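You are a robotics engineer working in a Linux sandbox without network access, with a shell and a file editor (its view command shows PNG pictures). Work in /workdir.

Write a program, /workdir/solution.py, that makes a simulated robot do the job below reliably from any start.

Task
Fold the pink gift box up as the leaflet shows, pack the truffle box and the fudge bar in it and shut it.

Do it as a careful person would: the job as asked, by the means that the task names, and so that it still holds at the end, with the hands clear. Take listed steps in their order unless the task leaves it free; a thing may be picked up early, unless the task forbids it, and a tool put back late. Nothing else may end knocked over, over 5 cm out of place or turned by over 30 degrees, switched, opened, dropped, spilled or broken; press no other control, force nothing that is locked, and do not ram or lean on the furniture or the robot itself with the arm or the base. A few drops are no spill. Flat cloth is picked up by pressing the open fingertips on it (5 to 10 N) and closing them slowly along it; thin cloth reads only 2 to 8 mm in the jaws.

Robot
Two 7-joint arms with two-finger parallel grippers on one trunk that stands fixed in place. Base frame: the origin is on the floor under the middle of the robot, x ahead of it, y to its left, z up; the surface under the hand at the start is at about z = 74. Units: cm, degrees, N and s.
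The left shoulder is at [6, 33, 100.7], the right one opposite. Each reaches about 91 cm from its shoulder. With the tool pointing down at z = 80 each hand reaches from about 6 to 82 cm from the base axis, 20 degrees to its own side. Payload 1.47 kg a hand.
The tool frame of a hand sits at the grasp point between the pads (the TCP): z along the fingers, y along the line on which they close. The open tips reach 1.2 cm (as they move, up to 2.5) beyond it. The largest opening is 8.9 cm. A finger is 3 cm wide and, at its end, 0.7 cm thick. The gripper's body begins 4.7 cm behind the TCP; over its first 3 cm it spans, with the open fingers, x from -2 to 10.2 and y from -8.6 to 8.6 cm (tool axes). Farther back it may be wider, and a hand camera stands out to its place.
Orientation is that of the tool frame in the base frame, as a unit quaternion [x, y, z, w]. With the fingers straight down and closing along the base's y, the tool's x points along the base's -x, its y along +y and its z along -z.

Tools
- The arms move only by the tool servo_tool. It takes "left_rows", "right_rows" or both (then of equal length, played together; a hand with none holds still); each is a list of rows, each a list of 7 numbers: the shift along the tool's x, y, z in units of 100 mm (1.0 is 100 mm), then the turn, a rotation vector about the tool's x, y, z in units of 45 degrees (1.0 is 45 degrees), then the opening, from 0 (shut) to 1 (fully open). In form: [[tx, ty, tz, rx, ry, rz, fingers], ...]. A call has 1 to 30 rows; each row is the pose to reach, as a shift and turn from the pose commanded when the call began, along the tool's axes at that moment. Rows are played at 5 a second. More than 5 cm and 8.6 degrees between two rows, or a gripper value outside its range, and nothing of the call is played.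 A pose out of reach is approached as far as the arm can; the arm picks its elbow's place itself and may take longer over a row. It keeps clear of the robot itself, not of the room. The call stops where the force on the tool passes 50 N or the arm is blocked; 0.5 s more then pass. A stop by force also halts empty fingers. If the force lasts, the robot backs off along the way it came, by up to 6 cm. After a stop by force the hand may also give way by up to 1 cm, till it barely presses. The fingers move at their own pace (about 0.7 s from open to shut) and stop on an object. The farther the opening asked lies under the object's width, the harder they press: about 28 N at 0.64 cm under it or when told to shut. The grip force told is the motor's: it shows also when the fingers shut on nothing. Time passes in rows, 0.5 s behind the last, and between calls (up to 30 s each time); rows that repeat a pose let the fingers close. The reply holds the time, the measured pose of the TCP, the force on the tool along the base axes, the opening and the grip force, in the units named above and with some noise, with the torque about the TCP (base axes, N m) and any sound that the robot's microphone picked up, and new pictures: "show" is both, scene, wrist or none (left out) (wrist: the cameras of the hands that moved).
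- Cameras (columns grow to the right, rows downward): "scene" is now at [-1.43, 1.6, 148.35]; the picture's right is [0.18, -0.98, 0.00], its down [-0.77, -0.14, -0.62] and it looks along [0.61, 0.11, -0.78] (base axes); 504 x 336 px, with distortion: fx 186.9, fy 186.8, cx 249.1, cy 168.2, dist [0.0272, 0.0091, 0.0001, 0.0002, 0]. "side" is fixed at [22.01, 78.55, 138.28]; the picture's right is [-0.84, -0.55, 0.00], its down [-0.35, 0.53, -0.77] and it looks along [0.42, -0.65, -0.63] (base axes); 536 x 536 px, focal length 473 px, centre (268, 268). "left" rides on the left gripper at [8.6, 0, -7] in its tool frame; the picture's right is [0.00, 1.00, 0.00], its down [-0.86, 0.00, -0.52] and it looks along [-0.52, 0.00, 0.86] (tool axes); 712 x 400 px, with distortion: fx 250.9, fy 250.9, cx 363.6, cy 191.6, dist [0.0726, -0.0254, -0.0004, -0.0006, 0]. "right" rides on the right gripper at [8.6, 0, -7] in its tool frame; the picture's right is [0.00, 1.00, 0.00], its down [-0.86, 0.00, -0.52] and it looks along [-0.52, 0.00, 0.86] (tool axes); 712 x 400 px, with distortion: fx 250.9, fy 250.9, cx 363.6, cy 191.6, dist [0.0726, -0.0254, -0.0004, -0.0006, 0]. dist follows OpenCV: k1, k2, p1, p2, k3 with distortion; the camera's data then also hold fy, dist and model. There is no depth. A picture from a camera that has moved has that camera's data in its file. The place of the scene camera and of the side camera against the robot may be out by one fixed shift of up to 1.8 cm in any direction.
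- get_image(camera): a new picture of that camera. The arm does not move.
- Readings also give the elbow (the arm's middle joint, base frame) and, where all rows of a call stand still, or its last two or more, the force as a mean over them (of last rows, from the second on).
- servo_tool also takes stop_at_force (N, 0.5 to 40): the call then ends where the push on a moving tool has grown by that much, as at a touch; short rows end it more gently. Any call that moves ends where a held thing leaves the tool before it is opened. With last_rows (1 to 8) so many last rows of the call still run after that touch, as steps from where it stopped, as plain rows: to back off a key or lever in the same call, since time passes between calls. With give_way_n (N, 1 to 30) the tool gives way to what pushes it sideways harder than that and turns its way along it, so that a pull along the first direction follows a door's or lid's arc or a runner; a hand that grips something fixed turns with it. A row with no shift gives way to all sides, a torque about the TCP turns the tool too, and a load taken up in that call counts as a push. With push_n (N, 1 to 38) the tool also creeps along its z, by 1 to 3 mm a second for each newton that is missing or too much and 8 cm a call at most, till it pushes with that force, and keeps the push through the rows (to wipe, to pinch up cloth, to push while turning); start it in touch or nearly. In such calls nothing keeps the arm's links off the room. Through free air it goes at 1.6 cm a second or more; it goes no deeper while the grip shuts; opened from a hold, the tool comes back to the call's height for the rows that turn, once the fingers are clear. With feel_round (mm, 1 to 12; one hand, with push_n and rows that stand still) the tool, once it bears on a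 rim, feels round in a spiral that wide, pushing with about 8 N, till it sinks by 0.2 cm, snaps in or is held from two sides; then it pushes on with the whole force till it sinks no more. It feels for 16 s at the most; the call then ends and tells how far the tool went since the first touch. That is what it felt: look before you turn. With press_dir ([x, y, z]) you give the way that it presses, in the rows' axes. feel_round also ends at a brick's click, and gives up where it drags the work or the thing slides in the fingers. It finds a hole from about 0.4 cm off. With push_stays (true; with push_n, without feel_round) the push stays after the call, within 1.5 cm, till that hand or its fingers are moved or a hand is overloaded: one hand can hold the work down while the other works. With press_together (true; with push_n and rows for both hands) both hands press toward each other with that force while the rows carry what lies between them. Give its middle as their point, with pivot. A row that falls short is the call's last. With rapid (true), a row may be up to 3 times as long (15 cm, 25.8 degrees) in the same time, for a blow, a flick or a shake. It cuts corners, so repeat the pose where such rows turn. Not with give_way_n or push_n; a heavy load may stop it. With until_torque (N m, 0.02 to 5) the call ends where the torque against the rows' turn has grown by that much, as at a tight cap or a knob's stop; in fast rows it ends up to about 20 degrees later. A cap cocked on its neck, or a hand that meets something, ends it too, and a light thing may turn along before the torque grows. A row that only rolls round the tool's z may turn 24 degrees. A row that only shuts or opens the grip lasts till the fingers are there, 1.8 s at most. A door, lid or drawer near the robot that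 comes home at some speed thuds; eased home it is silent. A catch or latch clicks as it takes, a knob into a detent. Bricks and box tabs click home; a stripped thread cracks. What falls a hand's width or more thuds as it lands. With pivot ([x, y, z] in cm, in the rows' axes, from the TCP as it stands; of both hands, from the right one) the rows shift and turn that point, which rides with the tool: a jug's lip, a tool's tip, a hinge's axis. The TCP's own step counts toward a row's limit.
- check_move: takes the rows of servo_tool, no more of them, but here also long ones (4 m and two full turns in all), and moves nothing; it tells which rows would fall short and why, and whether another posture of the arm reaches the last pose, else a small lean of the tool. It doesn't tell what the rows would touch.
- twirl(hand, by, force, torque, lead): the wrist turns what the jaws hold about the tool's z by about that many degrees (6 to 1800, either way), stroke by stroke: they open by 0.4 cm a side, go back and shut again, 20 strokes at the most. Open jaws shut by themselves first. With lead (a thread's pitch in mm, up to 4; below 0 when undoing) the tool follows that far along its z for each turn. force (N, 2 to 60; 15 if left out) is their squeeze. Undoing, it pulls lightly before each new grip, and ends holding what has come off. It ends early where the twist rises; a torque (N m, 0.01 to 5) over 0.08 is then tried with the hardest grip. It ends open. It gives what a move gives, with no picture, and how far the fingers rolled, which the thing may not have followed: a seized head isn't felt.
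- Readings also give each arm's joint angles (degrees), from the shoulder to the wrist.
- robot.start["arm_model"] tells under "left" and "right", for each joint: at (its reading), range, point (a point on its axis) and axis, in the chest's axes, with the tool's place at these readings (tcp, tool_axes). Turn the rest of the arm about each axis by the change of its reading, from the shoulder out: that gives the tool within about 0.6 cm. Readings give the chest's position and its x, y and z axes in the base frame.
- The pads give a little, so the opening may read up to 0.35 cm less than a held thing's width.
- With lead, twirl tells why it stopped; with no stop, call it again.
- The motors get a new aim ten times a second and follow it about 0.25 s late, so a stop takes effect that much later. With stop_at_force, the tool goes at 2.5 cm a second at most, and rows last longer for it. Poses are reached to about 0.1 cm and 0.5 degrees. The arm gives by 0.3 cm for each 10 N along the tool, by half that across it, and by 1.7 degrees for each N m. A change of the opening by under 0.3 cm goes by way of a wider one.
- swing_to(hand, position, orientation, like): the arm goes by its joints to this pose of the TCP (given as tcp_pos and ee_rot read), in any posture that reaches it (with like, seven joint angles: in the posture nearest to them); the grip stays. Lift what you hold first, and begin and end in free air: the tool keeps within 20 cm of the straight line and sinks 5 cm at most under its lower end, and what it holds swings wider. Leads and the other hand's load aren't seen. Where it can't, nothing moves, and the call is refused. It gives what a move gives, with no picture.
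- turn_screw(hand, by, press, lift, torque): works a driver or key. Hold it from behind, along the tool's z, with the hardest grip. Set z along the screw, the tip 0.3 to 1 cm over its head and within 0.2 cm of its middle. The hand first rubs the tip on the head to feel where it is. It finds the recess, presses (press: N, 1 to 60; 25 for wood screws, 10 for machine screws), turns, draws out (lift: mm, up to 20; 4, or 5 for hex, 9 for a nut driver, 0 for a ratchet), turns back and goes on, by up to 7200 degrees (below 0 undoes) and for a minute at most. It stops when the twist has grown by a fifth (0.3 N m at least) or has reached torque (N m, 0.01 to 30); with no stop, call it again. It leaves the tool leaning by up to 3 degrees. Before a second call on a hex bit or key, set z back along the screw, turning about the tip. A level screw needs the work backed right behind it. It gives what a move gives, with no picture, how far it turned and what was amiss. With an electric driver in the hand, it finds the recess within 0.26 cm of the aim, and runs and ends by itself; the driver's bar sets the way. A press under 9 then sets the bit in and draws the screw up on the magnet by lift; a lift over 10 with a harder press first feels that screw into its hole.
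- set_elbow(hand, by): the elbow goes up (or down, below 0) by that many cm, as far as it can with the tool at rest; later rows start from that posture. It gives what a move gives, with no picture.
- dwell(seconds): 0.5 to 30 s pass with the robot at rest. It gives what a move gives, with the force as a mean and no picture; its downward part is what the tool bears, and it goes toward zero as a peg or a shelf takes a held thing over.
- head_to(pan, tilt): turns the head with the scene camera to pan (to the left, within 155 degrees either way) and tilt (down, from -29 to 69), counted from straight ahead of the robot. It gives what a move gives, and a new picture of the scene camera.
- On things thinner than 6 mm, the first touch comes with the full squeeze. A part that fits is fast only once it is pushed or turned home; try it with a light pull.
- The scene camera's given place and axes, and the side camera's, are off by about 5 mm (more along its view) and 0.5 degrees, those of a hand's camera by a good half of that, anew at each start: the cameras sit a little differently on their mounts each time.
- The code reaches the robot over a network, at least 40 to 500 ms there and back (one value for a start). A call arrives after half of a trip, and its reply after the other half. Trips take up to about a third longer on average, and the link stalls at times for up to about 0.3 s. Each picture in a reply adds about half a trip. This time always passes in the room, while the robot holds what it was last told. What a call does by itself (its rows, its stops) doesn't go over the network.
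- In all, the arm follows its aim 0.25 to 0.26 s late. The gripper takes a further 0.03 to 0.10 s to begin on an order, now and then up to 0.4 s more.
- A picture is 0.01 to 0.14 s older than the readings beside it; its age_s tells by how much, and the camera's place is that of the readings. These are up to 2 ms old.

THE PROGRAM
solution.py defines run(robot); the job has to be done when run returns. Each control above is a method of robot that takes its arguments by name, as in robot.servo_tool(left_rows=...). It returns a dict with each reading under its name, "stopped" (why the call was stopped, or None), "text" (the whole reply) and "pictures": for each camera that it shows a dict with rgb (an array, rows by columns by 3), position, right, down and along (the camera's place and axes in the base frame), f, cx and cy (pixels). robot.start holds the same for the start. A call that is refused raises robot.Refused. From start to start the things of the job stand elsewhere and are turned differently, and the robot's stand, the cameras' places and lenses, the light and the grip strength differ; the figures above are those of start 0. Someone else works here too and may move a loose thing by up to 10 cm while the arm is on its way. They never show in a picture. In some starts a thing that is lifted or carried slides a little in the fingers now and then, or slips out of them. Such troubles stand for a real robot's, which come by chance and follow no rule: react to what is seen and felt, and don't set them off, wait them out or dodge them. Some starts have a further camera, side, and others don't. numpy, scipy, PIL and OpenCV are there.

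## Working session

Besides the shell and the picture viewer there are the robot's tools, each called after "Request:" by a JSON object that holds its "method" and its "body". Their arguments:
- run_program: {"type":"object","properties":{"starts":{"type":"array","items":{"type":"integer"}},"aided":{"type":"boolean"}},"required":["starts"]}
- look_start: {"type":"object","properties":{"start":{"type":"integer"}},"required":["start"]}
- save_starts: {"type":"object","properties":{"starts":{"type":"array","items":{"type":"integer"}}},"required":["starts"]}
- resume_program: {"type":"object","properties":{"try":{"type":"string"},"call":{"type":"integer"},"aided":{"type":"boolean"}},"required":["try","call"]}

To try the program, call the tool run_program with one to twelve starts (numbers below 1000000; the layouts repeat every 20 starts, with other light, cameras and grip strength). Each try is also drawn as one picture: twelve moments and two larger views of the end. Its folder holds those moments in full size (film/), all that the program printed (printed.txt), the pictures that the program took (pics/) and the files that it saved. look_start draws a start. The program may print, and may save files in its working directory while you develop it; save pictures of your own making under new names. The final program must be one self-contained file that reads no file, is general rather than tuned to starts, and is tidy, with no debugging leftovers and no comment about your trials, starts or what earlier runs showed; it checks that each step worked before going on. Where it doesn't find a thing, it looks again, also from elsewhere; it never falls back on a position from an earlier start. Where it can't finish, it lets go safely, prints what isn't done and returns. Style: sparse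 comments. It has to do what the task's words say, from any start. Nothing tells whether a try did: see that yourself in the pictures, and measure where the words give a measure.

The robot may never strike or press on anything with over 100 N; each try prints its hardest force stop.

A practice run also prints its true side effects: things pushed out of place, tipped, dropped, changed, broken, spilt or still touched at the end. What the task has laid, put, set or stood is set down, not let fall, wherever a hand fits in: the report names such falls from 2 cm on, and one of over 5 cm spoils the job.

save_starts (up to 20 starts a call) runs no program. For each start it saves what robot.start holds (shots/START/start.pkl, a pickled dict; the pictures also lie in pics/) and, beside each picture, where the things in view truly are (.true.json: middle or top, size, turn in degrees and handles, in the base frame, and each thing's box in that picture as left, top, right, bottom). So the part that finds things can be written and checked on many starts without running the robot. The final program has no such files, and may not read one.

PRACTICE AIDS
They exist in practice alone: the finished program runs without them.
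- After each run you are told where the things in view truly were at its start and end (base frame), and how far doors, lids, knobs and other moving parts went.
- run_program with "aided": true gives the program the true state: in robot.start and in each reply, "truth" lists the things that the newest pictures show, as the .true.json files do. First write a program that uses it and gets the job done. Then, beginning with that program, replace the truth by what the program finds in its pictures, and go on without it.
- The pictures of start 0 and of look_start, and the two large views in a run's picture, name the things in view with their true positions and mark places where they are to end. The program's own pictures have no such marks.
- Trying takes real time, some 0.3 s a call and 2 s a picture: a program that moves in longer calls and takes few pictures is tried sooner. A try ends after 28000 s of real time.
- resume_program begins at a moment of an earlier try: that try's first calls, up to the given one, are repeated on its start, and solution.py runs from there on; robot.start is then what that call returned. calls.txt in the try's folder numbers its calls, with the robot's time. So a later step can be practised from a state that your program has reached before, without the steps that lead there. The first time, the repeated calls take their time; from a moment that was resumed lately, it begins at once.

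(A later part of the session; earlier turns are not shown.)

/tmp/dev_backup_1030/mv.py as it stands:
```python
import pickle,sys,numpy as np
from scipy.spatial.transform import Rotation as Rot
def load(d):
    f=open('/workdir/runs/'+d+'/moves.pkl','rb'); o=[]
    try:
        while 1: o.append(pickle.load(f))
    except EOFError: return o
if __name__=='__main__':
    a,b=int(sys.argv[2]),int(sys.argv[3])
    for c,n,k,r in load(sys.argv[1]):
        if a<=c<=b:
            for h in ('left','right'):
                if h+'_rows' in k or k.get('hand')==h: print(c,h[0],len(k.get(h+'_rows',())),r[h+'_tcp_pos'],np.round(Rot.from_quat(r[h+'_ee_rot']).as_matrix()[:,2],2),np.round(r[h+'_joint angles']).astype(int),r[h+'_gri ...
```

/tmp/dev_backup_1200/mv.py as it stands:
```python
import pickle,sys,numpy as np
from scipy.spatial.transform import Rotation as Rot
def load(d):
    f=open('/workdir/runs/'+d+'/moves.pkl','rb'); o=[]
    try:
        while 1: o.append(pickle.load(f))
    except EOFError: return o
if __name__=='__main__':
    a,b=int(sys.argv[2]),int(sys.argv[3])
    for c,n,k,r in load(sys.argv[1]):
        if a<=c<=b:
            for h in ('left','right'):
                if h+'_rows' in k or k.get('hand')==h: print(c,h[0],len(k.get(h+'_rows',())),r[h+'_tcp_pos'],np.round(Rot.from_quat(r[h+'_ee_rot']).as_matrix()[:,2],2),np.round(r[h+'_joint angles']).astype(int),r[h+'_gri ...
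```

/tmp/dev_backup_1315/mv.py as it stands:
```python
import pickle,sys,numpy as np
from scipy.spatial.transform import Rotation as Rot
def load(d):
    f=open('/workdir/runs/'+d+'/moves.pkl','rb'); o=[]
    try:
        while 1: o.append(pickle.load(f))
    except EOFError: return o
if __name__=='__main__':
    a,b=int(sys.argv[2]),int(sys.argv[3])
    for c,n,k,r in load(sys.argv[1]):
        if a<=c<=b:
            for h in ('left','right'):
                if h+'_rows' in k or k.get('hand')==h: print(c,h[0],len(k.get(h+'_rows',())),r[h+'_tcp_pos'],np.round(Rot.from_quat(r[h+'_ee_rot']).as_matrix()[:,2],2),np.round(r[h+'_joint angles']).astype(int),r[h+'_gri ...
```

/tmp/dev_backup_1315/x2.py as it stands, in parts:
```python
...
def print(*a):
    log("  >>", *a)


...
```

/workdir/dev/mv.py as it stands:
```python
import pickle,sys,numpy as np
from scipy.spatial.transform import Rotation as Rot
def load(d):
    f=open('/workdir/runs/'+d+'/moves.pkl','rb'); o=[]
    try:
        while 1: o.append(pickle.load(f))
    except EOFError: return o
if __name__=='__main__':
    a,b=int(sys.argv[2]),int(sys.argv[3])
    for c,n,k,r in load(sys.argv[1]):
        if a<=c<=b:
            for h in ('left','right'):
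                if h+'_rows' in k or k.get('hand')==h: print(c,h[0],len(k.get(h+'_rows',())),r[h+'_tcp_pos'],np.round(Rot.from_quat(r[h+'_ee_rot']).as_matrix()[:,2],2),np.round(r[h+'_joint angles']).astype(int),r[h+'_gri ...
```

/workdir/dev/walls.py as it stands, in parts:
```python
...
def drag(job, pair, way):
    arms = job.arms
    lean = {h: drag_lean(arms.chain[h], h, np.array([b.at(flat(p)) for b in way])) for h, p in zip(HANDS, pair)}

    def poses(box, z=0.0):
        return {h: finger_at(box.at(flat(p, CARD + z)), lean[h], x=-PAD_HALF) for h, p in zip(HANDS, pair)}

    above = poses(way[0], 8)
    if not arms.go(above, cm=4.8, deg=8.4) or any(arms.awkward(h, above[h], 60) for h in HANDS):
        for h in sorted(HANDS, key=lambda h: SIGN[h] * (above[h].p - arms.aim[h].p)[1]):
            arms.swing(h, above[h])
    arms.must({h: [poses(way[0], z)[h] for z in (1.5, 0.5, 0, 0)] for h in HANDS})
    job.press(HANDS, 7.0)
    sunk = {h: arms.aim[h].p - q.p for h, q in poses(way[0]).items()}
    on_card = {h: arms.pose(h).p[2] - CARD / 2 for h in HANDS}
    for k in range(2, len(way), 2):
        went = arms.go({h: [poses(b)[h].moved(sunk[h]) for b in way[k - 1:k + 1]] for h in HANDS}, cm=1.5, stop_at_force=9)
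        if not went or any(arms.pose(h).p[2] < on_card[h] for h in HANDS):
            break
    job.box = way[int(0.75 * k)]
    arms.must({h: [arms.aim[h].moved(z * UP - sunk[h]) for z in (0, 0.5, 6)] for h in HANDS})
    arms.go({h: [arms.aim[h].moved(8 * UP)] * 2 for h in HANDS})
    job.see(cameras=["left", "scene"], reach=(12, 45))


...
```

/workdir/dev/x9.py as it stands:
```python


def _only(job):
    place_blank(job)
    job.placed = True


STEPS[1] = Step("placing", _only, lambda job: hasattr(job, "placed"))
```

Request:
{"method": "run_program", "body": {"starts": [121,128,34,27], "aided": true}}

```text
start 121: the program ran to its end; ended at 390 s after 307 calls; force stops 0; side effects: none; picture: runs/076_start121/film.png
truly, at the start (base frame, cm): pink gift box middle [48.7, 17.8, 74.1], turned -156.0 degrees; truffle box middle [59.9, -24.4, 76.1], turned 92.0 degrees; pink gift box inside top [48.8, 17.5, 74.3], turned -156.0 degrees; fudge bar middle [48.9, -25.3, 76.1], turned 98.0 degrees; pink gift box right lid wing middle [45.5, -5.0, 74.1], turned to 0.0 degrees (shut 90.0, open 0.0); marble slab middle [54.4, -24.8, 74.6], turned 95.0 degrees; pink gift box right outer wall middle [35.9, 12.2, 74.1], turned to 0.0 degrees (shut 90.0, open 0.0); pink gift box front wall middle [44.7, 26.8, 74.1], turned to 0.0 degrees (shut 90.0, open 0.0); pink gift box right front ear middle [32.4, 21.3, 74.1], turned to -0.0 degrees (shut 90.0, open 0.0); pink gift box right wall top middle [32.7, 10.8, 74.1], turned to 0.0 degrees (shut 90.0, open 0.0); pink gift box back wall middle [52.6, 8.9, 74.1], turned to -0.0 degrees (shut 90.0, open 0.0); pink gift box right back ear middle [40.2, 3.6, 74.1], turned to 0.0 degrees (shut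 90.0, open 0.0); pink gift box right inner wall middle [29.5, 9.4, 74.1], turned to 0.0 degrees (shut 90.0, open 0.0); pink gift box tuck flap middle [60.2, -8.5, 74.1], turned to -0.0 degrees (shut 90.0, open 0.0); pink gift box left outer wall middle [61.5, 23.5, 74.1], turned to 0.0 degrees (shut 90.0, open 0.0); pink gift box lid middle [56.5, 0.0, 74.1], turned to 0.0 degrees (shut 90.0, open 0.0)
truly, at the end (base frame, cm): pink gift box middle [45.6, 23.0, 74.2], turned -125.0 degrees; truffle box middle [59.9, -24.4, 76.1], turned 92.0 degrees; pink gift box inside top [45.9, 22.8, 74.3], turned -125.0 degrees; fudge bar middle [48.9, -25.3, 76.1], turned 98.0 degrees; pink gift box left front ear middle [45.3, 39.6, 74.2], turned to 0.0 degrees (shut 90.0, open 0.0); pink gift box right back ear middle [45.8, 6.5, 74.2], turned to 0.0 degrees (shut 90.0, open 0.0); pink gift box right inner wall middle [33.6, 5.9, 74.2], turned to -0.0 degrees (shut 90.0, open 0.0); pink gift box right wall top middle [35.6, 8.7, 74.2], turned to 0.4 degrees (shut 90.0, open 0.0); pink gift box right lid wing middle [54.8, 2.0, 74.2], turned to 0.1 degrees (shut 90.0, open 0.0); pink gift box right outer wall middle [37.6, 11.6, 74.1], turned to -0.0 degrees (shut 90.0, open 0.0); pink gift box left wall top middle [55.5, 37.4, 74.2], turned to 0.2 degrees (shut 90.0, open 0.0); pink gift box left outer wall middle [53.5, 34.5, 74.1], turned to -0.0 degrees (shut 90.0, open 0.0); pink gift box left inner wall middle [57.5, 40.2, 74.2], turned to -0.0 degrees (shut 90.0, open 0.0); pink gift box front wall middle [37.5, 28.6, 74.2], turned to 0.0 degrees (shut 90.0, open 0.0); pink gift box back wall middle [53.6, 17.4, 74.1], turned to -0.0 degrees (shut 90.0, open 0.0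); pink gift box right front ear middle [29.9, 17.5, 74.2], turned to 0.0 degrees (shut 90.0, open 0.0)
truly, parts that move: pink gift box right lid wing turns from 90 (shut) to 0 (open) degrees: 0 at the start, 0 to 0.1 on the way, 0.1 at the end; pink gift box right outer wall turns from 90 (shut) to 0 (open) degrees: 0 at the start, 0 to 0 on the way, -0 at the end; pink gift box front wall turns from 90 (shut) to 0 (open) degrees: 0 at the start, 0 to 0 on the way, 0 at the end; pink gift box right front ear turns from 90 (shut) to 0 (open) degrees: -0 at the start, -0 to -0 on the way, 0 at the end; pink gift box right wall top turns from 90 (shut) to 0 (open) degrees: 0 at the start, 0 to 0.4 on the way, 0.4 at the end; pink gift box back wall turns from 90 (shut) to 0 (open) degrees: -0 at the start, -0 to -0 on the way, -0 at the end; pink gift box right back ear turns from 90 (shut) to 0 (open) degrees: 0 at the start, -0.1 to 0 on the way, 0 at the end; pink gift box right inner wall turns from 90 (shut) to 0 (open) degrees: 0 at the start, 0 to 0 on the way, -0 at the end

start 128: the program ran to its end; ended at 422 s after 313 calls; force stops 0; side effects: none; picture: runs/076_start128/film.png
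truly, at the start (base frame, cm): pink gift box middle [43.6, 17.1, 74.1], turned -126.0 degrees; truffle box middle [53.4, -16.3, 76.1], turned 90.0 degrees; pink gift box inside top [43.9, 16.9, 74.3], turned -126.0 degrees; fudge bar middle [42.4, -16.9, 76.1], turned 96.0 degrees; marble slab middle [47.9, -16.6, 74.6], turned 93.0 degrees; pink gift box right lid wing middle [52.2, -4.2, 74.1], turned to 0.0 degrees (shut 90.0, open 0.0); pink gift box right back ear middle [43.4, 0.5, 74.1], turned to 0.0 degrees (shut 90.0, open 0.0); pink gift box right inner wall middle [31.2, 0.3, 74.1], turned to 0.0 degrees (shut 90.0, open 0.0); pink gift box right wall top middle [33.2, 3.1, 74.1], turned to 0.0 degrees (shut 90.0, open 0.0); pink gift box right outer wall middle [35.3, 5.9, 74.1], turned to 0.0 degrees (shut 90.0, open 0.0); pink gift box front wall middle [35.7, 22.9, 74.1], turned to 0.0 degrees (shut 90.0, open 0.0); pink gift box lid middle [59.3, 5.6, 74.1], turned to 0.0 degrees (shut 90.0, open 0.0); pink gift box left front ear middle [43.8, 33.7, 74.1], turned to -0.0 degrees (shut 90.0, open 0.0); pink gift box back wall middle [51.5, 11.3, 74.1], turned to -0.0 degrees (shut 90.0, open 0.0); pink gift box left outer wall middle [51.9, 28.4, 74.1], turned to 0.0 degrees (shut 90.0, open 0.0); pink gift box tuck flap middle [66.7, 0.1, 74.1], turned to -0.0 degrees (shut 90.0, open 0.0)
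truly, at the end (base frame, cm): pink gift box middle [38.7, 17.9, 74.1], turned -76.0 degrees; truffle box middle [53.4, -16.3, 76.1], turned 90.0 degrees; pink gift box inside top [39.1, 18.0, 74.3], turned -76.0 degrees; fudge bar middle [42.4, -16.9, 76.1], turned 96.0 degrees; pink gift box left inner wall middle [33.8, 38.3, 74.2], turned to -0.0 degrees (shut 90.0, open 0.0); pink gift box left wall top middle [34.6, 34.9, 74.2], turned to 0.2 degrees (shut 90.0, open 0.0); pink gift box right inner wall middle [43.7, -2.4, 74.2], turned to -0.0 degrees (shut 90.0, open 0.0); pink gift box right front ear middle [32.5, 2.5, 74.2], turned to 0.0 degrees (shut 90.0, open 0.0); pink gift box right wall top middle [42.8, 0.9, 74.2], turned to 0.3 degrees (shut 90.0, open 0.0); pink gift box left outer wall middle [35.5, 31.5, 74.2], turned to 0.0 degrees (shut 90.0, open 0.0); pink gift box right outer wall middle [42.0, 4.3, 74.2], turned to 0.0 degrees (shut 90.0, open 0.0); pink gift box left back ear middle [45.0, 33.3, 74.2], turned to 0.0 degrees (shut 90.0, open 0.0); marble slab middle [47.9, -16.6, 74.6], turned 93.0 degrees; pink gift box left front ear middle [26.2, 28.8, 74.2], turned to 0.0 degrees (shut 90.0, open 0.0); pink gift box left lid wing middle [55.0, 34.2, 74.2], turned to 0.0 degrees (shut 90.0, open 0.0); pink gift box right back ear middle [51.3, 7.1, 74.2], turned to 0.1 degrees (shut 90.0, open 0.0)
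truly, parts that move: pink gift box right lid wing turns from 90 (shut) to 0 (open) degrees: 0 at the start, 0 to 0 on the way, 0 at the end; pink gift box right back ear turns from 90 (shut) to 0 (open) degrees: 0 at the start, 0 to 0.1 on the way, 0.1 at the end; pink gift box right inner wall turns from 90 (shut) to 0 (open) degrees: 0 at the start, 0 to 0 on the way, -0 at the end; pink gift box right wall top turns from 90 (shut) to 0 (open) degrees: 0 at the start, 0 to 0.3 on the way, 0.3 at the end; pink gift box right outer wall turns from 90 (shut) to 0 (open) degrees: 0 at the start, 0 to 0 on the way, 0 at the end; pink gift box front wall turns from 90 (shut) to 0 (open) degrees: 0 at the start, 0 to 0 on the way, -0 at the end; pink gift box lid turns from 90 (shut) to 0 (open) degrees: 0 at the start, 0 to 0 on the way, -0 at the end; pink gift box left front ear turns from 90 (shut) to 0 (open) degrees: -0 at the start, -0 to -0 on the way, 0 at the end

start 34: the program ran to its end; ended at 466 s after 311 calls; force stops 0; side effects: none; picture: runs/076_start34/film.png
truly, at the start (base frame, cm): pink gift box middle [46.5, 26.8, 74.1], turned -115.0 degrees; truffle box middle [48.3, -12.8, 76.1], turned 172.0 degrees; pink gift box inside top [46.9, 26.6, 74.3], turned -115.0 degrees; fudge bar middle [47.3, -23.8, 76.1], turned 178.0 degrees; marble slab middle [47.8, -18.3, 74.6], turned 175.0 degrees; pink gift box right inner wall middle [37.7, 7.8, 74.1], turned to 0.0 degrees (shut 90.0, open 0.0); pink gift box right wall top middle [39.2, 10.9, 74.1], turned to 0.0 degrees (shut 90.0, open 0.0); pink gift box left front ear middle [43.4, 43.1, 74.1], turned to -0.0 degrees (shut 90.0, open 0.0); pink gift box right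 back ear middle [49.6, 10.5, 74.1], turned to 0.0 degrees (shut 90.0, open 0.0); pink gift box right outer wall middle [40.6, 14.1, 74.1], turned to 0.0 degrees (shut 90.0, open 0.0); pink gift box right lid wing middle [59.2, 7.6, 74.1], turned to 0.0 degrees (shut 90.0, open 0.0); pink gift box right front ear middle [32.1, 18.6, 74.1], turned to -0.0 degrees (shut 90.0, open 0.0); pink gift box left inner wall middle [55.3, 45.8, 74.1], turned to 0.0 degrees (shut 90.0, open 0.0); pink gift box left wall top middle [53.8, 42.6, 74.1], turned to 0.0 degrees (shut 90.0, open 0.0)
truly, at the end (base frame, cm): pink gift box middle [44.5, 21.3, 74.2], turned -64.0 degrees; truffle box middle [48.3, -12.8, 76.1], turned 172.0 degrees; pink gift box inside top [44.8, 21.5, 74.3], turned -64.0 degrees; fudge bar middle [47.3, -23.8, 76.1], turned 178.0 degrees; pink gift box left inner wall middle [35.4, 40.1, 74.2], turned to -0.0 degrees (shut 90.0, open 0.0); pink gift box right front ear middle [41.6, 4.9, 74.1], turned to -0.0 degrees (shut 90.0, open 0.0); pink gift box left wall top middle [36.9, 37.0, 74.2], turned to 0.1 degrees (shut 90.0, open 0.0); pink gift box left back ear middle [47.4, 37.6, 74.2], turned to 0.0 degrees (shut 90.0, open 0.0); pink gift box left outer wall middle [38.4, 33.9, 74.2], turned to 0.0 degrees (shut 90.0, open 0.0); pink gift box right inner wall middle [53.5, 2.4, 74.2], turned to -0.0 degrees (shut 90.0, open 0.0); marble slab middle [47.8, -18.3, 74.6], turned 175.0 degrees; pink gift box right wall top middle [52.1, 5.5, 74.2], turned to 0.2 degrees (shut 90.0, open 0.0); pink gift box right outer wall middle [50.5, 8.7, 74.2], turned to 0.0 degrees (shut 90.0, open 0.0); pink gift box left lid wing middle [56.9, 40.6, 74.1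], turned to -0.0 degrees (shut 90.0, open 0.0); pink gift box left front ear middle [29.9, 29.2, 74.2], turned to 0.0 degrees (shut 90.0, open 0.0); pink gift box front wall middle [35.7, 17.0, 74.2], turned to 0.0 degrees (shut 90.0, open 0.0)
truly, parts that move: pink gift box right inner wall turns from 90 (shut) to 0 (open) degrees: 0 at the start, 0 to 0 on the way, -0 at the end; pink gift box right wall top turns from 90 (shut) to 0 (open) degrees: 0 at the start, 0 to 0.2 on the way, 0.2 at the end; pink gift box left front ear turns from 90 (shut) to 0 (open) degrees: -0 at the start, -0 to -0 on the way, 0 at the end; pink gift box right back ear turns from 90 (shut) to 0 (open) degrees: 0 at the start, 0 to 0 on the way, 0 at the end; pink gift box right outer wall turns from 90 (shut) to 0 (open) degrees: 0 at the start, 0 to 0 on the way, 0 at the end; pink gift box right lid wing turns from 90 (shut) to 0 (open) degrees: 0 at the start, 0 to 0 on the way, 0 at the end; pink gift box right front ear turns from 90 (shut) to 0 (open) degrees: -0 at the start, -0 to -0 on the way, -0 at the end; pink gift box left inner wall turns from 90 (shut) to 0 (open) degrees: 0 at the start, 0 to 0 on the way, -0 at the end

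start 27: the program ran to its end; ended at 453 s after 310 calls; force stops 0; side effects: none; picture: runs/076_start27/film.png
truly, at the start (base frame, cm): pink gift box middle [48.2, 17.1, 74.1], turned -87.0 degrees; truffle box middle [61.8, -11.3, 76.1], turned 131.0 degrees; pink gift box inside top [48.6, 17.2, 74.3], turned -87.0 degrees; fudge bar middle [54.0, -19.0, 76.1], turned 138.0 degrees; pink gift box front wall middle [38.4, 16.6, 74.1], turned to 0.0 degrees (shut 90.0, open 0.0); pink gift box left front ear middle [37.7, 30.0, 74.1], turned to -0.0 degrees (shut 90.0, open 0.0); pink gift box left outer wall middle [47.4, 31.1, 74.1], turned to 0.0 degrees (shut 90.0, open 0.0); pink gift box right inner wall middle [49.5, -3.7, 74.1], turned to 0.0 degrees (shut 90.0, open 0.0); marble slab middle [57.9, -15.2, 74.6], turned 135.0 degrees; pink gift box back wall middle [58.0, 17.7, 74.1], turned to -0.0 degrees (shut 90.0, open 0.0); pink gift box right front ear middle [39.4, 3.1, 74.1], turned to -0.0 degrees (shut 90.0, open 0.0); pink gift box right wall top middle [49.3, -0.3, 74.1], turned to 0.0 degrees (shut 90.0, open 0.0); pink gift box left wall top middle [47.2, 34.6, 74.1], turned to 0.0 degrees (shut 90.0, open 0.0); pink gift box right outer wall middle [49.0, 3.2, 74.1], turned to 0.0 degrees (shut 90.0, open 0.0); pink gift box left back ear middle [57.1, 31.2, 74.1], turned to 0.0 degrees (shut 90.0, open 0.0); pink gift box left inner wall middle [47.0, 38.0, 74.1], turned to 0.0 degrees (shut 90.0, open 0.0)
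truly, at the end (base frame, cm): pink gift box middle [46.3, 21.1, 74.2], turned -51.0 degrees; truffle box middle [61.8, -11.3, 76.1], turned 131.0 degrees; pink gift box inside top [46.6, 21.4, 74.3], turned -51.0 degrees; fudge bar middle [54.0, -19.0, 76.1], turned 138.0 degrees; pink gift box left back ear middle [45.3, 37.7, 74.2], turned to 0.0 degrees (shut 90.0, open 0.0); pink gift box right front ear middle [47.3, 4.5, 74.2], turned to 0.1 degrees (shut 90.0, open 0.0); pink gift box left lid wing middle [53.9, 42.8, 74.2], turned to 0.0 degrees (shut 90.0, open 0.0); pink gift box left inner wall middle [33.1, 37.3, 74.2], turned to -0.0 degrees (shut 90.0, open 0.0); pink gift box left wall top middle [35.3, 34.7, 74.2], turned to -0.0 degrees (shut 90.0, open 0.0); pink gift box left outer wall middle [37.5, 32.0, 74.2], turned to 0.0 degrees (shut 90.0, open 0.0); marble slab middle [57.9, -15.2, 74.6], turned 135.0 degrees; pink gift box right wall top middle [57.4, 7.6, 74.2], turned to -0.0 degrees (shut 90.0, open 0.0); pink gift box right inner wall middle [59.5, 4.9, 74.2], turned to -0.0 degrees (shut 90.0, open 0.0); pink gift box right outer wall middle [55.2, 10.3, 74.2], turned to 0.0 degrees (shut 90.0, open 0.0); pink gift box front wall middle [38.7, 14.9, 74.2], turned to -0.0 degrees (shut 90.0, open 0.0); pink gift box back wall middle [53.9, 27.3, 74.2], turned to 0.0 degrees (shut 90.0, open 0.0)
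truly, parts that move: pink gift box front wall turns from 90 (shut) to 0 (open) degrees: 0 at the start, 0 to 0 on the way, -0 at the end; pink gift box left front ear turns from 90 (shut) to 0 (open) degrees: -0 at the start, -0 to -0 on the way, 0 at the end; pink gift box left outer wall turns from 90 (shut) to 0 (open) degrees: 0 at the start, 0 to 0.1 on the way, 0 at the end; pink gift box right inner wall turns from 90 (shut) to 0 (open) degrees: 0 at the start, 0 to 0 on the way, -0 at the end; pink gift box back wall turns from 90 (shut) to 0 (open) degrees: -0 at the start, -0 to -0 on the way, 0 at the end; pink gift box right front ear turns from 90 (shut) to 0 (open) degrees: -0 at the start, -0 to 0.1 on the way, 0.1 at the end; pink gift box right wall top turns from 90 (shut) to 0 (open) degrees: 0 at the start, 0 to 0 on the way, -0 at the end; pink gift box left wall top turns from 90 (shut) to 0 (open) degrees: 0 at the start, 0 to 0 on the way, -0 at the end
```

```bash
cd /workdir/dev; for s in 121 128 34 27; do W=200 ./lf 076_start$s; done
```

```text
== 076_start121
#1 placing @13 t=12 (49,18,-156)
  drag 433/547 w6 [24 t=30]  moved [1.7, 3.7] -6.6 | err -0.01 0.12 0.1 
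  drag 442/549 w3 [34 t=43]  moved [1.7, 3.7] -6.6 | err -0.03 0.14 0.1 
  drag 432/546 w6 [45 t=57]  moved [-0.3, 0.3] -6.5 | err -0.00 0.13 0.0 
  drag 433/547 w4 [56 t=71]  moved [1.1, 2.8] -6.4 | err -0.02 0.15 -0.0 
  drag 436/544 w4 [67 t=85]  moved [-0.3, 0.2] -5.2 | err -0.00 0.15 0.1 
  drag 426/543 w5 [76 t=96]  moved [1.3, 2.7] -6.4 | err 0.03 0.15 0.1 
  drag 433/548 w4 [85 t=106]  moved [1.3, 2.5] -5.8 | err -0.01 0.15 0.1 
  drag 438/546 w5 [96 t=120]  moved [1.4, 2.6] -6.0 | err 0.02 0.15 0.2 
  drag 445/544 w4 [107 t=134]  moved [1.3, 2.5] -6.0 | err -0.01 0.15 0.1 
  >> placing: the blank could not be slid to where the hands can work on it
  attempt 826/878 w2 [113 t=141]  | err -0.04 0.09 -0.0 
  drag 435/541 w3 [123 t=155]  moved [1.3, 2.4] -5.6 | err -0.03 0.17 0.2 
  drag 438/545 w6 [133 t=167]  moved [1.4, 2.4] -5.9 | err 0.01 0.18 0.2 
  drag 444/540 w5 [142 t=178]  moved [0.4, 1.1] -5.0 | err -0.01 0.19 0.2 
  drag 450/542 w5 [150 t=187]  moved [0.4, 1.1] -5.3 | err -0.04 0.18 0.2 
  drag 403/566 w2 [159 t=199]  moved [-0.7, 0.8] -7.4 | err -0.08 0.21 0.0 
  drag 408/565 w3 [169 t=213]  moved [-0.5, 0.2] -6.6 | err -0.10 0.22 0.0 
  drag 410/565 w2 [180 t=227]  moved [1.4, 1.9] -7.3 | err -0.09 0.23 -0.0 
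  drag 405/562 w3 [190 t=240]  moved [-0.8, 0.5] -6.5 | err -0.05 0.22 0.1 
  drag 413/565 w4 [200 t=252]  moved [1.6, 1.8] -7.8 | err -0.01 0.24 0.2 
  >> placing: the blank could not be slid to where the hands can work on it
  attempt 839/877 w2 [208 t=261]  | err -0.01 0.12 -0.0 
  drag 410/545 w3 [218 t=275]  moved [-0.5, 0.2] -6.9 | err -0.02 0.21 0.2 
  drag 417/563 w4 [229 t=289]  moved [1.6, 1.6] -7.1 | err 0.02 0.22 0.1 
  drag 420/564 w3 [240 t=303]  moved [1.6, 1.6] -7.4 | err -0.00 0.26 0.2 
  drag 415/565 w2 [250 t=315]  moved [1.8, 1.7] -7.9 | err -0.02 0.21 0.2 
  drag 418/565 w3 [261 t=329]  moved [1.7, 1.6] -7.7 | err -0.02 0.24 0.1 
  drag 427/550 w5 [272 t=343]  moved [1.7, 1.5] -7.2 | err -0.00 0.23 0.2 
  drag 428/548 w5 [283 t=357]  moved [1.7, 1.4] -7.3 | err 0.03 0.24 0.2 
  drag 440/564 w3 [294 t=372]  moved [-0.5, -0.0] -6.1 | err 0.01 0.22 0.2 
  drag 440/558 w4 [304 t=384]  moved [-0.4, -0.0] -5.5 | err 0.01 0.24 0.1 
  >> placing: the blank could not be slid to where the hands can work on it
FAILED placing 307
== 076_start128
#1 placing @13 t=14 (44,17,-126)
  drag 449/548 w4 [24 t=33]  moved [-0.4, 0.7] -5.2 | err -0.06 0.07 0.3 
  drag 452/550 w4 [34 t=46]  moved [-0.5, 0.8] -6.5 | err -0.03 0.09 0.3 
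  drag 455/545 w2 [45 t=61]  moved [-0.1, 0.4] -3.6 | err -0.02 0.08 0.3 
  drag 459/546 w2 [55 t=74]  moved [-0.3, 0.7] -5.5 | err -0.03 0.09 0.4 
  drag 458/544 w3 [65 t=87]  moved [-0.2, 0.7] -5.3 | err -0.01 0.08 0.4 
  drag 460/545 w3 [76 t=102]  moved [-0.3, 0.6] -5.7 | err -0.02 0.09 0.3 
  drag 455/541 w3 [87 t=116]  moved [-0.2, 0.6] -4.9 | err -0.01 0.09 0.3 
  drag 457/541 w5 [97 t=130]  moved [0.1, 0.7] -5.0 | err -0.01 0.07 0.4 
  drag 465/546 w5 [108 t=144]  moved [0.2, 0.7] -5.7 | err -0.01 0.06 0.4 
  >> placing: the blank could not be slid to where the hands can work on it
  attempt 940/971 w2 [114 t=150]  | err -0.02 -0.01 0.3 
  drag 463/544 w4 [125 t=166]  moved [-0.2, 0.5] -3.9 | err -0.00 0.09 0.4 
  drag 441/557 w4 [136 t=182]  moved [0.3, 0.6] -6.3 | err -0.03 0.13 0.3 
  drag 442/568 w3 [147 t=197]  moved [0.4, 0.6] -6.4 | err -0.02 0.10 0.4 
  drag 447/565 w2 [156 t=208]  moved [0.4, 0.5] -6.5 | err -0.00 0.10 0.3 
  drag 453/571 w2 [167 t=223]  moved [0.4, 0.6] -6.8 | err 0.01 0.11 0.3 
  drag 457/570 w5 [178 t=238]  moved [0.4, 0.4] -5.3 | err 0.00 0.12 0.4 
  drag 474/546 w1 [189 t=254]  moved [-0.5, 0.5] -7.4 | err 0.00 0.15 0.2 
  drag 500/557 w2 [200 t=269]  moved [-0.4, 0.4] -6.7 | err 0.00 0.14 0.2 
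  drag 494/555 w1 [209 t=281]  moved [-0.4, 0.4] -6.9 | err -0.00 0.16 0.3 
  >> placing: the blank could not be slid to where the hands can work on it
  attempt 954/979 w3 [215 t=287]  | err -0.03 0.03 0.2 
  drag 500/556 w3 [226 t=305]  moved [-0.3, 0.4] -6.2 | err -0.00 0.13 0.2 
  drag 495/554 w4 [237 t=320]  moved [-0.5, 0.3] -6.7 | err -0.01 0.12 0.1 
  drag 500/556 w3 [246 t=331]  moved [-0.4, 0.3] -6.7 | err -0.00 0.13 0.2 
  drag 492/577 w4 [256 t=346]  moved [0.4, -0.6] -6.0 | err -0.01 0.09 0.2 
  drag 501/579 w5 [267 t=360]  moved [0.3, -0.6] -5.8 | err -0.01 0.12 0.3 
  drag 505/581 w4 [278 t=374]  moved [0.3, -0.7] -6.1 | err -0.01 0.11 0.2 
  drag 499/581 w3 [288 t=387]  moved [0.2, -0.7] -5.2 | err 0.00 0.08 0.3 
  drag 491/580 w3 [299 t=401]  moved [0.3, -0.6] -5.7 | err -0.01 0.11 0.2 
  drag 506/580 w3 [310 t=416]  moved [0.2, -0.7] -5.4 | err -0.01 0.10 0.2 
  >> placing: the blank could not be slid to where the hands can work on it
FAILED placing 313
== 076_start34
#1 placing @13 t=20 (47,27,-115)
  drag 431/540 w2 [22 t=38]  moved [-0.4, 0.5] -3.7 | err -0.06 0.04 0.3 
  drag 442/544 w3 [31 t=50]  moved [-0.5, 0.0] -5.6 | err -0.08 0.05 0.2 
  drag 435/541 w2 [41 t=64]  moved [-0.4, 0.2] -5.2 | err -0.06 0.04 0.3 
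  drag 420/564 w3 [50 t=77]  moved [-1.1, 0.0] -8.0 | err -0.09 0.10 0.2 
  drag 431/562 w2 [61 t=94]  moved [-1.0, -0.1] -7.1 | err -0.07 0.09 0.2 
  drag 423/557 w2 [72 t=110]  moved [-0.6, 0.7] -6.8 | err -0.10 0.11 0.2 
  drag 432/569 w2 [83 t=126]  moved [-0.5, 0.5] -5.6 | err -0.07 0.10 0.3 
  drag 428/568 w2 [94 t=142]  moved [0.3, 0.8] -7.6 | err -0.06 0.08 0.4 
  drag 449/569 w2 [105 t=159]  moved [0.2, 0.5] -4.2 | err -0.06 0.08 0.3 
  >> placing: the blank could not be slid to where the hands can work on it
  attempt 950/978 w1 [111 t=166]  | err -0.04 0.00 0.1 
  drag 473/559 w2 [122 t=184]  moved [-1.0, 0.7] -7.0 | err -0.06 0.11 0.1 
  drag 463/540 w2 [133 t=201]  moved [-1.0, -0.0] -6.8 | err -0.05 0.09 0.3 
  drag 463/538 w2 [143 t=216]  moved [-1.0, -0.0] -6.1 | err -0.07 0.12 0.3 
  drag 469/539 w2 [154 t=232]  moved [-1.1, -0.1] -7.4 | err -0.08 0.15 0.2 
  drag 487/540 w2 [165 t=249]  moved [-0.9, 0.0] -6.5 | err -0.04 0.14 0.2 
  drag 490/546 w2 [174 t=261]  moved [-1.1, -0.0] -7.0 | err -0.04 0.12 0.2 
  drag 482/541 w2 [185 t=277]  moved [-1.1, 0.0] -7.0 | err -0.07 0.14 0.2 
  drag 494/557 w1 [195 t=293]  moved [-1.0, 0.0] -6.6 | err -0.06 0.14 0.2 
  drag 498/557 w2 [205 t=308]  moved [-1.0, 0.0] -6.2 | err -0.07 0.12 0.2 
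  >> placing: the blank could not be slid to where the hands can work on it
  attempt 935/971 w2 [213 t=320]  | err -0.04 0.03 0.0 
  drag 493/553 w1 [224 t=339]  moved [-0.9, 0.1] -5.0 | err -0.04 0.12 0.2 
  drag 487/553 w2 [234 t=353]  moved [-1.0, 0.1] -6.4 | err -0.04 0.12 0.1 
  drag 482/552 w2 [244 t=367]  moved [-1.0, 0.1] -6.2 | err -0.05 0.13 0.1 
  drag 486/551 w1 [255 t=383]  moved [-0.9, -0.1] -5.1 | err -0.06 0.08 0.1 
  drag 485/550 w2 [266 t=399]  moved [-1.0, 0.1] -6.0 | err -0.03 0.14 0.1 
  drag 490/549 w1 [277 t=415]  moved [-0.9, 0.1] -5.8 | err -0.04 0.16 0.1 
  drag 498/550 w1 [288 t=431]  moved [-0.8, 0.0] -5.2 | err -0.06 0.15 0.2 
  drag 495/547 w3 [297 t=443]  moved [-0.8, 0.1] -5.1 | err -0.07 0.11 0.1 
  drag 499/546 w2 [308 t=459]  moved [-0.8, 0.0] -5.4 | err -0.06 0.13 0.1 
  >> placing: the blank could not be slid to where the hands can work on it
FAILED placing 311
== 076_start27
#1 placing @13 t=14 (48,17,-86)
  drag 487/550 w4 [24 t=36]  moved [0.7, 0.6] -5.7 | err 0.01 0.10 0.1 
  drag 489/551 w5 [35 t=52]  moved [2.3, 0.3] -7.4 | err 0.01 0.12 0.1 
  drag 489/552 w5 [44 t=65]  moved [2.4, 0.2] -7.4 | err 0.01 0.15 0.1 
  drag 487/553 w3 [53 t=78]  moved [2.4, 0.1] -7.4 | err 0.02 0.10 0.2 
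  drag 480/552 w3 [64 t=93]  moved [2.3, 0.1] -7.1 | err 0.01 0.12 0.1 
  drag 481/551 w4 [75 t=109]  moved [0.8, 0.4] -6.6 | err 0.02 0.11 -0.0 
  drag 478/550 w4 [85 t=124]  moved [0.8, 0.4] -6.3 | err 0.03 0.13 0.1 
  drag 475/550 w3 [96 t=140]  moved [0.7, 0.3] -5.9 | err 0.00 0.10 0.1 
  drag 478/548 w4 [106 t=154]  moved [0.8, 0.3] -6.0 | err 0.02 0.12 0.2 
  >> placing: the blank could not be slid to where the hands can work on it
  attempt 939/974 w3 [112 t=162]  | err 0.02 0.03 0.2 
  drag 482/546 w5 [123 t=180]  moved [0.7, 0.3] -5.7 | err 0.01 0.08 0.1 
  drag 484/545 w3 [133 t=195]  moved [0.7, 0.2] -5.1 | err 0.04 0.08 0.2 
  drag 489/543 w4 [144 t=211]  moved [0.6, 0.2] -4.8 | err 0.03 0.11 0.1 
  drag 489/545 w4 [154 t=226]  moved [0.7, 0.1] -5.5 | err 0.01 0.08 0.1 
  drag 497/550 w4 [163 t=238]  moved [0.4, -0.6] -6.1 | err 0.02 0.09 -0.0 
  drag 498/551 w4 [174 t=254]  moved [0.3, -0.5] -5.4 | err 0.02 0.11 0.1 
  drag 494/548 w4 [185 t=270]  moved [0.4, -0.6] -5.6 | err 0.03 0.10 0.2 
  drag 489/546 w4 [196 t=285]  moved [0.3, -0.6] -5.9 | err 0.04 0.10 0.0 
  drag 491/546 w1 [205 t=298]  moved [0.3, -0.6] -5.2 | err 0.03 0.08 0.1 
  >> placing: the blank could not be slid to where the hands can work on it
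  attempt 925/971 w2 [213 t=308]  | err 0.05 0.03 0.0 
  drag 489/543 w3 [224 t=325]  moved [0.2, -0.5] -5.0 | err 0.06 0.07 0.1 
  drag 489/542 w3 [233 t=337]  moved [0.3, -0.6] -5.4 | err 0.02 0.07 0.0 
  drag 490/542 w4 [244 t=353]  moved [0.3, -0.6] -5.3 | err 0.02 0.08 0.1 
  drag 487/541 w4 [255 t=368]  moved [0.2, -0.6] -5.1 | err 0.02 0.07 0.1 
  drag 493/542 w3 [266 t=384]  moved [0.2, -0.5] -4.7 | err 0.05 0.06 0.1 
  drag 489/540 w2 [277 t=400]  moved [-0.7, 0.2] -4.3 | err 0.00 0.06 0.0 
  drag 399/549 w2 [286 t=414]  moved [-0.6, 0.2] -4.6 | err 0.14 0.09 0.2 
  drag 409/556 w3 [296 t=428]  moved [0.2, -0.6] -4.9 | err 0.15 0.11 0.2 
  drag 412/555 w3 [307 t=445]  moved [-0.7, 0.2] -3.8 | err 0.13 0.12 0.2 
  >> placing: the blank could not be slid to where the hands can work on it
FAILED placing 310
```

```bash
cd /workdir/dev; python3 mv.py 076_start121 17 22; python3 - <<'E'
from mv import load
for c,n,k,r in load('076_start121'):
    if 'stop_at_force' in k and c<50: print(c,r['stopped'],'|',r['text'][:200].replace('\n',' '))
E
```

```text
17 l 5 [57.21, 31.76, 77.16] [ 0.01 -0.47 -0.88] [ -10   29    3  114   38   47 -127] 0.01 [2.7, -0.9, 6.0] 
17 r 5 [40.12, 3.64, 77.13] [ 0.2   0.43 -0.88] [ 16  25  38 134  71  -8 -89] 0.01 [1.7, 0.9, 4.2] 
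18 l 5 [57.22, 31.76, 77.15] [ 0.   -0.47 -0.88] [ -10   29    3  114   37   47 -127] 0.01 [-0.5, -0.5, 7.3] 
18 r 5 [40.12, 3.64, 77.13] [ 0.2   0.43 -0.88] [ 16  25  39 134  71  -8 -89] 0.01 [0.6, 0.6, 4.6] 
19 l 5 [57.22, 31.76, 77.15] [ 0.   -0.47 -0.88] [ -10   29    3  114   37   47 -127] 0.01 [0.7, -0.1, 7.0] 
19 r 5 [40.09, 3.66, 77.12] [ 0.2   0.43 -0.88] [ 15  26  40 134  71  -8 -89] 0.01 [1.3, 1.3, 6.2] 
20 l 8 [56.98, 32.0, 77.17] [ 0.   -0.47 -0.88] [ -11   29    3  115   38   47 -127] 0.01 [-0.4, 0.0, 0.5] stopped in row 1 (right hand): the force
20 r 8 [40.13, 3.71, 77.15] [ 0.2   0.43 -0.88] [ 18  25  37 134  70  -8 -88] 0.01 [-0.2, -0.8, 1.8] stopped in row 1 (right hand): the force
21 l 4 [57.16, 32.11, 83.67] [ 0.01 -0.47 -0.88] [ -11   21    2  114   34   55 -122] 0.01 [0.7, 0.1, 0.2] 
21 r 4 [40.23, 3.9, 83.54] [ 0.2   0.43 -0.88] [ 36   9  15 140  49   6 -62] 0.01 [-0.7, -0.6, 0.3] 
22 l 3 [57.08, 32.22, 91.81] [ 0.01 -0.47 -0.88] [ -11   14    1  110   31   64 -116] 0.01 [0.3, -0.9, 0.8] 
22 r 3 [40.46, 3.87, 91.57] [ 0.21  0.43 -0.88] [ 38  -3   9 139  29  18 -43] 0.01 [0.4, -0.6, 1.3] 
Traceback (most recent call last):
  File "<stdin>", line 3, in <module>
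KeyError: 'text'
```

```bash
cd /workdir/dev; sed -i 's/cm=1.5, stop_at_force=9)/cm=1.5, stop_at_force=24)/' walls.py; printf '\nTRIES = 1\n' >> x9.py; ./mk 2 x9.py; python3 - <<'E'
from mv import load
for c,n,k,r in load('076_start121'):
    if 'stop_at_force' in k and c<50: print(c,r['stopped'])
E
```

```text
20 stopped in row 1 (right hand): the force on the tool changed by as much as was asked; the commanded pose now lies on the row's line, as far along as the tool got
30 stopped in row 1 (right hand): the force on the tool changed by as much as was asked; the commanded pose now lies on the row's line, as far along as the tool got
41 stopped in row 1 (left hand): the force on the tool changed by as much as was asked; the commanded pose now lies on the row's line, as far along as the tool got
```

Request:
{"method": "run_program", "body": {"starts": [121,34], "aided": true}}

```text
start 121: the program ran to its end; ended at 115 s after 68 calls; force stops 1, the hardest at 50 N; side effects: none; picture: runs/077_start121/film.png
truly, at the start (base frame, cm): pink gift box middle [48.7, 17.8, 74.1], turned -156.0 degrees; truffle box middle [59.9, -24.4, 76.1], turned 92.0 degrees; pink gift box inside top [48.8, 17.5, 74.3], turned -156.0 degrees; fudge bar middle [48.9, -25.3, 76.1], turned 98.0 degrees; pink gift box right lid wing middle [45.5, -5.0, 74.1], turned to 0.0 degrees (shut 90.0, open 0.0); marble slab middle [54.4, -24.8, 74.6], turned 95.0 degrees; pink gift box right outer wall middle [35.9, 12.2, 74.1], turned to 0.0 degrees (shut 90.0, open 0.0); pink gift box front wall middle [44.7, 26.8, 74.1], turned to 0.0 degrees (shut 90.0, open 0.0); pink gift box right front ear middle [32.4, 21.3, 74.1], turned to -0.0 degrees (shut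 90.0, open 0.0); pink gift box right wall top middle [32.7, 10.8, 74.1], turned to 0.0 degrees (shut 90.0, open 0.0); pink gift box back wall middle [52.6, 8.9, 74.1], turned to -0.0 degrees (shut 90.0, open 0.0); pink gift box right back ear middle [40.2, 3.6, 74.1], turned to 0.0 degrees (shut 90.0, open 0.0); pink gift box right inner wall middle [29.5, 9.4, 74.1], turned to 0.0 degrees (shut 90.0, open 0.0); pink gift box tuck flap middle [60.2, -8.5, 74.1], turned to -0.0 degrees (shut 90.0, open 0.0); pink gift box left outer wall middle [61.5, 23.5, 74.1], turned to 0.0 degrees (shut 90.0, open 0.0); pink gift box lid middle [56.5, 0.0, 74.1], turned to 0.0 degrees (shut 90.0, open 0.0)
truly, at the end (base frame, cm): pink gift box middle [47.8, 15.9, 74.1], turned -16.0 degrees; truffle box middle [59.9, -24.4, 76.1], turned 92.0 degrees; pink gift box inside top [47.9, 16.3, 74.3], turned -16.0 degrees; fudge bar middle [48.9, -25.3, 76.1], turned 98.0 degrees; pink gift box tuck flap middle [55.8, 43.5, 74.1], turned to -0.0 degrees (shut 90.0, open 0.0); pink gift box right front ear middle [58.0, 2.9, 74.2], turned to 0.1 degrees (shut 90.0, open 0.0); pink gift box front wall middle [45.1, 6.5, 74.1], turned to 0.0 degrees (shut 90.0, open 0.0); pink gift box lid middle [53.2, 34.6, 74.1], turned to 0.0 degrees (shut 90.0, open 0.0); pink gift box left lid wing middle [41.7, 38.1, 74.2], turned to 0.1 degrees (shut 90.0, open 0.0); pink gift box right outer wall middle [61.2, 12.0, 74.2], turned to 0.0 degrees (shut 90.0, open 0.0); pink gift box right wall top middle [64.6, 11.1, 74.2], turned to 0.4 degrees (shut 90.0, open 0.0); pink gift box right inner wall middle [67.9, 10.1, 74.2], turned to -0.0 degrees (shut 90.0, open 0.0); pink gift box back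 wall middle [50.5, 25.4, 74.1], turned to -0.0 degrees (shut 90.0, open 0.0); pink gift box left back ear middle [37.5, 29.0, 74.2], turned to 0.1 degrees (shut 90.0, open 0.0); pink gift box right lid wing middle [64.8, 31.4, 74.2], turned to 0.2 degrees (shut 90.0, open 0.0); pink gift box right back ear middle [63.4, 21.5, 74.2], turned to 0.2 degrees (shut 90.0, open 0.0)
truly, parts that move: pink gift box right lid wing turns from 90 (shut) to 0 (open) degrees: 0 at the start, 0 to 0.2 on the way, 0.2 at the end; pink gift box right outer wall turns from 90 (shut) to 0 (open) degrees: 0 at the start, 0 to 0.1 on the way, 0 at the end; pink gift box front wall turns from 90 (shut) to 0 (open) degrees: 0 at the start, -0.1 to 0.1 on the way, 0 at the end; pink gift box right front ear turns from 90 (shut) to 0 (open) degrees: -0 at the start, -0.1 to 0.1 on the way, 0.1 at the end; pink gift box right wall top turns from 90 (shut) to 0 (open) degrees: 0 at the start, 0 to 0.4 on the way, 0.4 at the end; pink gift box back wall turns from 90 (shut) to 0 (open) degrees: -0 at the start, -0 to -0 on the way, -0 at the end; pink gift box right back ear turns from 90 (shut) to 0 (open) degrees: 0 at the start, 0 to 0.2 on the way, 0.2 at the end; pink gift box right inner wall turns from 90 (shut) to 0 (open) degrees: 0 at the start, 0 to 0 on the way, -0 at the end

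start 34: the program ran to its end; ended at 85 s after 45 calls; force stops 1, the hardest at 50 N; side effects: none; picture: runs/077_start34/film.png
truly, at the start (base frame, cm): pink gift box middle [46.5, 26.8, 74.1], turned -115.0 degrees; truffle box middle [48.3, -12.8, 76.1], turned 172.0 degrees; pink gift box inside top [46.9, 26.6, 74.3], turned -115.0 degrees; fudge bar middle [47.3, -23.8, 76.1], turned 178.0 degrees; marble slab middle [47.8, -18.3, 74.6], turned 175.0 degrees; pink gift box right inner wall middle [37.7, 7.8, 74.1], turned to 0.0 degrees (shut 90.0, open 0.0); pink gift box right wall top middle [39.2, 10.9, 74.1], turned to 0.0 degrees (shut 90.0, open 0.0); pink gift box left front ear middle [43.4, 43.1, 74.1], turned to -0.0 degrees (shut 90.0, open 0.0); pink gift box right back ear middle [49.6, 10.5, 74.1], turned to 0.0 degrees (shut 90.0, open 0.0); pink gift box right outer wall middle [40.6, 14.1, 74.1], turned to 0.0 degrees (shut 90.0, open 0.0); pink gift box right lid wing middle [59.2, 7.6, 74.1], turned to 0.0 degrees (shut 90.0, open 0.0); pink gift box right front ear middle [32.1, 18.6, 74.1], turned to -0.0 degrees (shut 90.0, open 0.0); pink gift box left inner wall middle [55.3, 45.8, 74.1], turned to 0.0 degrees (shut 90.0, open 0.0); pink gift box left wall top middle [53.8, 42.6, 74.1], turned to 0.0 degrees (shut 90.0, open 0.0)
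truly, at the end (base frame, cm): pink gift box middle [47.8, 17.5, 74.2], turned -21.0 degrees; truffle box middle [48.3, -12.8, 76.1], turned 172.0 degrees; pink gift box inside top [48.0, 17.9, 74.3], turned -21.0 degrees; fudge bar middle [47.3, -23.8, 76.1], turned 178.0 degrees; pink gift box left lid wing middle [43.7, 40.2, 74.2], turned to -0.0 degrees (shut 90.0, open 0.0); pink gift box right front ear middle [56.9, 3.6, 74.2], turned to 0.2 degrees (shut 90.0, open 0.0); pink gift box right wall top middle [64.1, 11.2, 74.2], turned to 0.4 degrees (shut 90.0, open 0.0); pink gift box right inner wall middle [67.3, 9.9, 74.2], turned to -0.0 degrees (shut 90.0, open 0.0); pink gift box right outer wall middle [60.9, 12.4, 74.2], turned to 0.0 degrees (shut 90.0, open 0.0); pink gift box left back ear middle [38.8, 31.4, 74.2], turned to 0.1 degrees (shut 90.0, open 0.0); pink gift box lid middle [54.9, 35.6, 74.2], turned to 0.0 degrees (shut 90.0, open 0.0); pink gift box back wall middle [51.4, 26.7, 74.2], turned to -0.0 degrees (shut 90.0, open 0.0); pink gift box right back ear middle [63.9, 21.6, 74.2], turned to 0.0 degrees (shut 90.0, open 0.0); pink gift box front wall middle [44.3, 8.4, 74.2], turned to 0.0 degrees (shut 90.0, open 0.0); pink gift box tuck flap middle [58.3, 44.3, 74.2], turned to 0.1 degrees (shut 90.0, open 0.0); pink gift box left outer wall middle [34.8, 22.6, 74.2], turned to 0.0 degrees (shut 90.0, open 0.0)
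truly, parts that move: pink gift box right inner wall turns from 90 (shut) to 0 (open) degrees: 0 at the start, 0 to 0 on the way, -0 at the end; pink gift box right wall top turns from 90 (shut) to 0 (open) degrees: 0 at the start, 0 to 0.4 on the way, 0.4 at the end; pink gift box left front ear turns from 90 (shut) to 0 (open) degrees: -0 at the start, -0 to 0.1 on the way, 0.1 at the end; pink gift box right back ear turns from 90 (shut) to 0 (open) degrees: 0 at the start, 0 to 0 on the way, 0 at the end; pink gift box right outer wall turns from 90 (shut) to 0 (open) degrees: 0 at the start, 0 to 0 on the way, 0 at the end; pink gift box right lid wing turns from 90 (shut) to 0 (open) degrees: 0 at the start, 0 to 0 on the way, 0 at the end; pink gift box right front ear turns from 90 (shut) to 0 (open) degrees: -0 at the start, -0.2 to 0.2 on the way, 0.2 at the end; pink gift box left inner wall turns from 90 (shut) to 0 (open) degrees: 0 at the start, 0 to 0 on the way, -0 at the end
```

```bash
cd /workdir/dev; for s in 121 34; do W=200 ./lf 077_start$s; done; python3 - <<'E'
from mv import load
for s in ('121','34'):
  for c,n,k,r in load('077_start'+s):
    if 'stop_at_force' in k and r['stopped']: print(s,c,r['stopped'][:90], r['left_tcp_pos'][2], r['right_tcp_pos'][2])
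E
```

```text
== 077_start121
#1 placing @13 t=12 (49,18,-156)
  drag 454/537 w5 [25 t=38]  moved [-1.9, 1.9] -7.0 | err 0.07 0.13 0.2 
   ! [35] stopped in row 3 (left hand): the force on the tool passed its limit at 50 N (the readings are from after the stop)
  drag 71/605 w113? 633/775 w6 [40 t=65]  moved [-1.0, 4.6] -18.8 | err 0.20 0.07 0.0 
  drag 557/583 w2 [53 t=91]  moved [0.9, 1.5] 3.5 | err 0.04 0.05 -0.0 
  drag 494/530 w6 [68 t=114]  moved [-1.7, 0.5] -6.7 | err 0.11 0.05 -0.1 
DONE @68 t=114 real=197 cpu=9
== 077_start34
#1 placing @13 t=20 (47,27,-115)
  drag 84/610 w92? 637/771 w4 [30 t=53]  moved [-0.1, 3.9] -12.7 | err 0.06 0.02 0.2 
   ! [41] stopped in row 2 (right hand): the force on the tool passed its limit at 50 N (the readings are from after the stop)
  drag 540/581 w1 [45 t=84]  moved [-1.2, -0.0] -2.4 | err -0.08 0.10 0.2 
DONE @45 t=84 real=123 cpu=8
121 35 stopped in row 3 (left hand): the force on the tool passed its limit at 50 N (the readings 77.14 77.16
121 64 stopped in row 4 (right hand): the force on the tool changed by as much as was asked; the  77.15 77.13
34 25 stopped in row 4 (left hand): the force on the tool changed by as much as was asked; the c 77.16 77.14
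34 41 stopped in row 2 (right hand): the force on the tool passed its limit at 50 N (the reading 77.13 76.85
```

```bash
cd /workdir/dev; sed -i 's/cm=1.5, stop_at_force=24)/cm=1.5)/' walls.py; diff walls.py /tmp/dev_backup_1315/walls.py && echo same; ./final; python3 unused.py; diff ../solution.py ../backup/solution_070.py; cp ../solution.py ../backup/solution_078.py
```

```text
same
def run 1907
[] 1912 160
857,862d856
<     def climb(self, hand, height):
<         """An arm that is folded up tight can only rise while it reaches out."""
<         q, shoulder = self.arms.aim[hand], self.arms.chain[hand].shoulder
<         out = (q.p - shoulder) * [1, 1, 0]
<         return [q.moved((height - q.p[2]) * (UP + 0.3 * unit(out)))] * bool(height > q.p[2] and np.linalg.norm(out) < 50)
< 
866c860
<         for k in range(2 + bool(first)):
---
>         for first in (first, ()):
870d863
<             first = self.climb(hand, first[-1].p[2]) if first and k == 0 else []
1369c1362
<     poses = [("left", LID_GRIP.pose(shape).back(7.5)), ("left", roll_path(shape, "left")[1][-1].back(9))]
---
>     poses = [("left", LID_GRIP.pose(shape).back(7.5))]
1478,1479c1471,1472
<     job.move(side, [home.but(w=3.5)] * 2 + [home.but(w=3.5).moved([0, 1.8, 7])])
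<     job.park(side, 0, 2)
---
>     job.move(side, [home.but(w=3.5)] * 2 + [home.but(w=3.5).back(4)])
>     job.park(side, 5, 2)
1654,1656c1647
<         if not arms.go({"right": way + way[-1:]}, cm=3, carrying=True):
<             way = way[:np.argmin([np.linalg.norm(q.p - arms.aim["right"].p) for q in way])]
<             raise Stop(f"the {name} could not be carried to the box")
---
>         arms.must({"right": way + way[-1:]}, cm=3, carrying=True)
1894d1884
<                 job.park_both()
```

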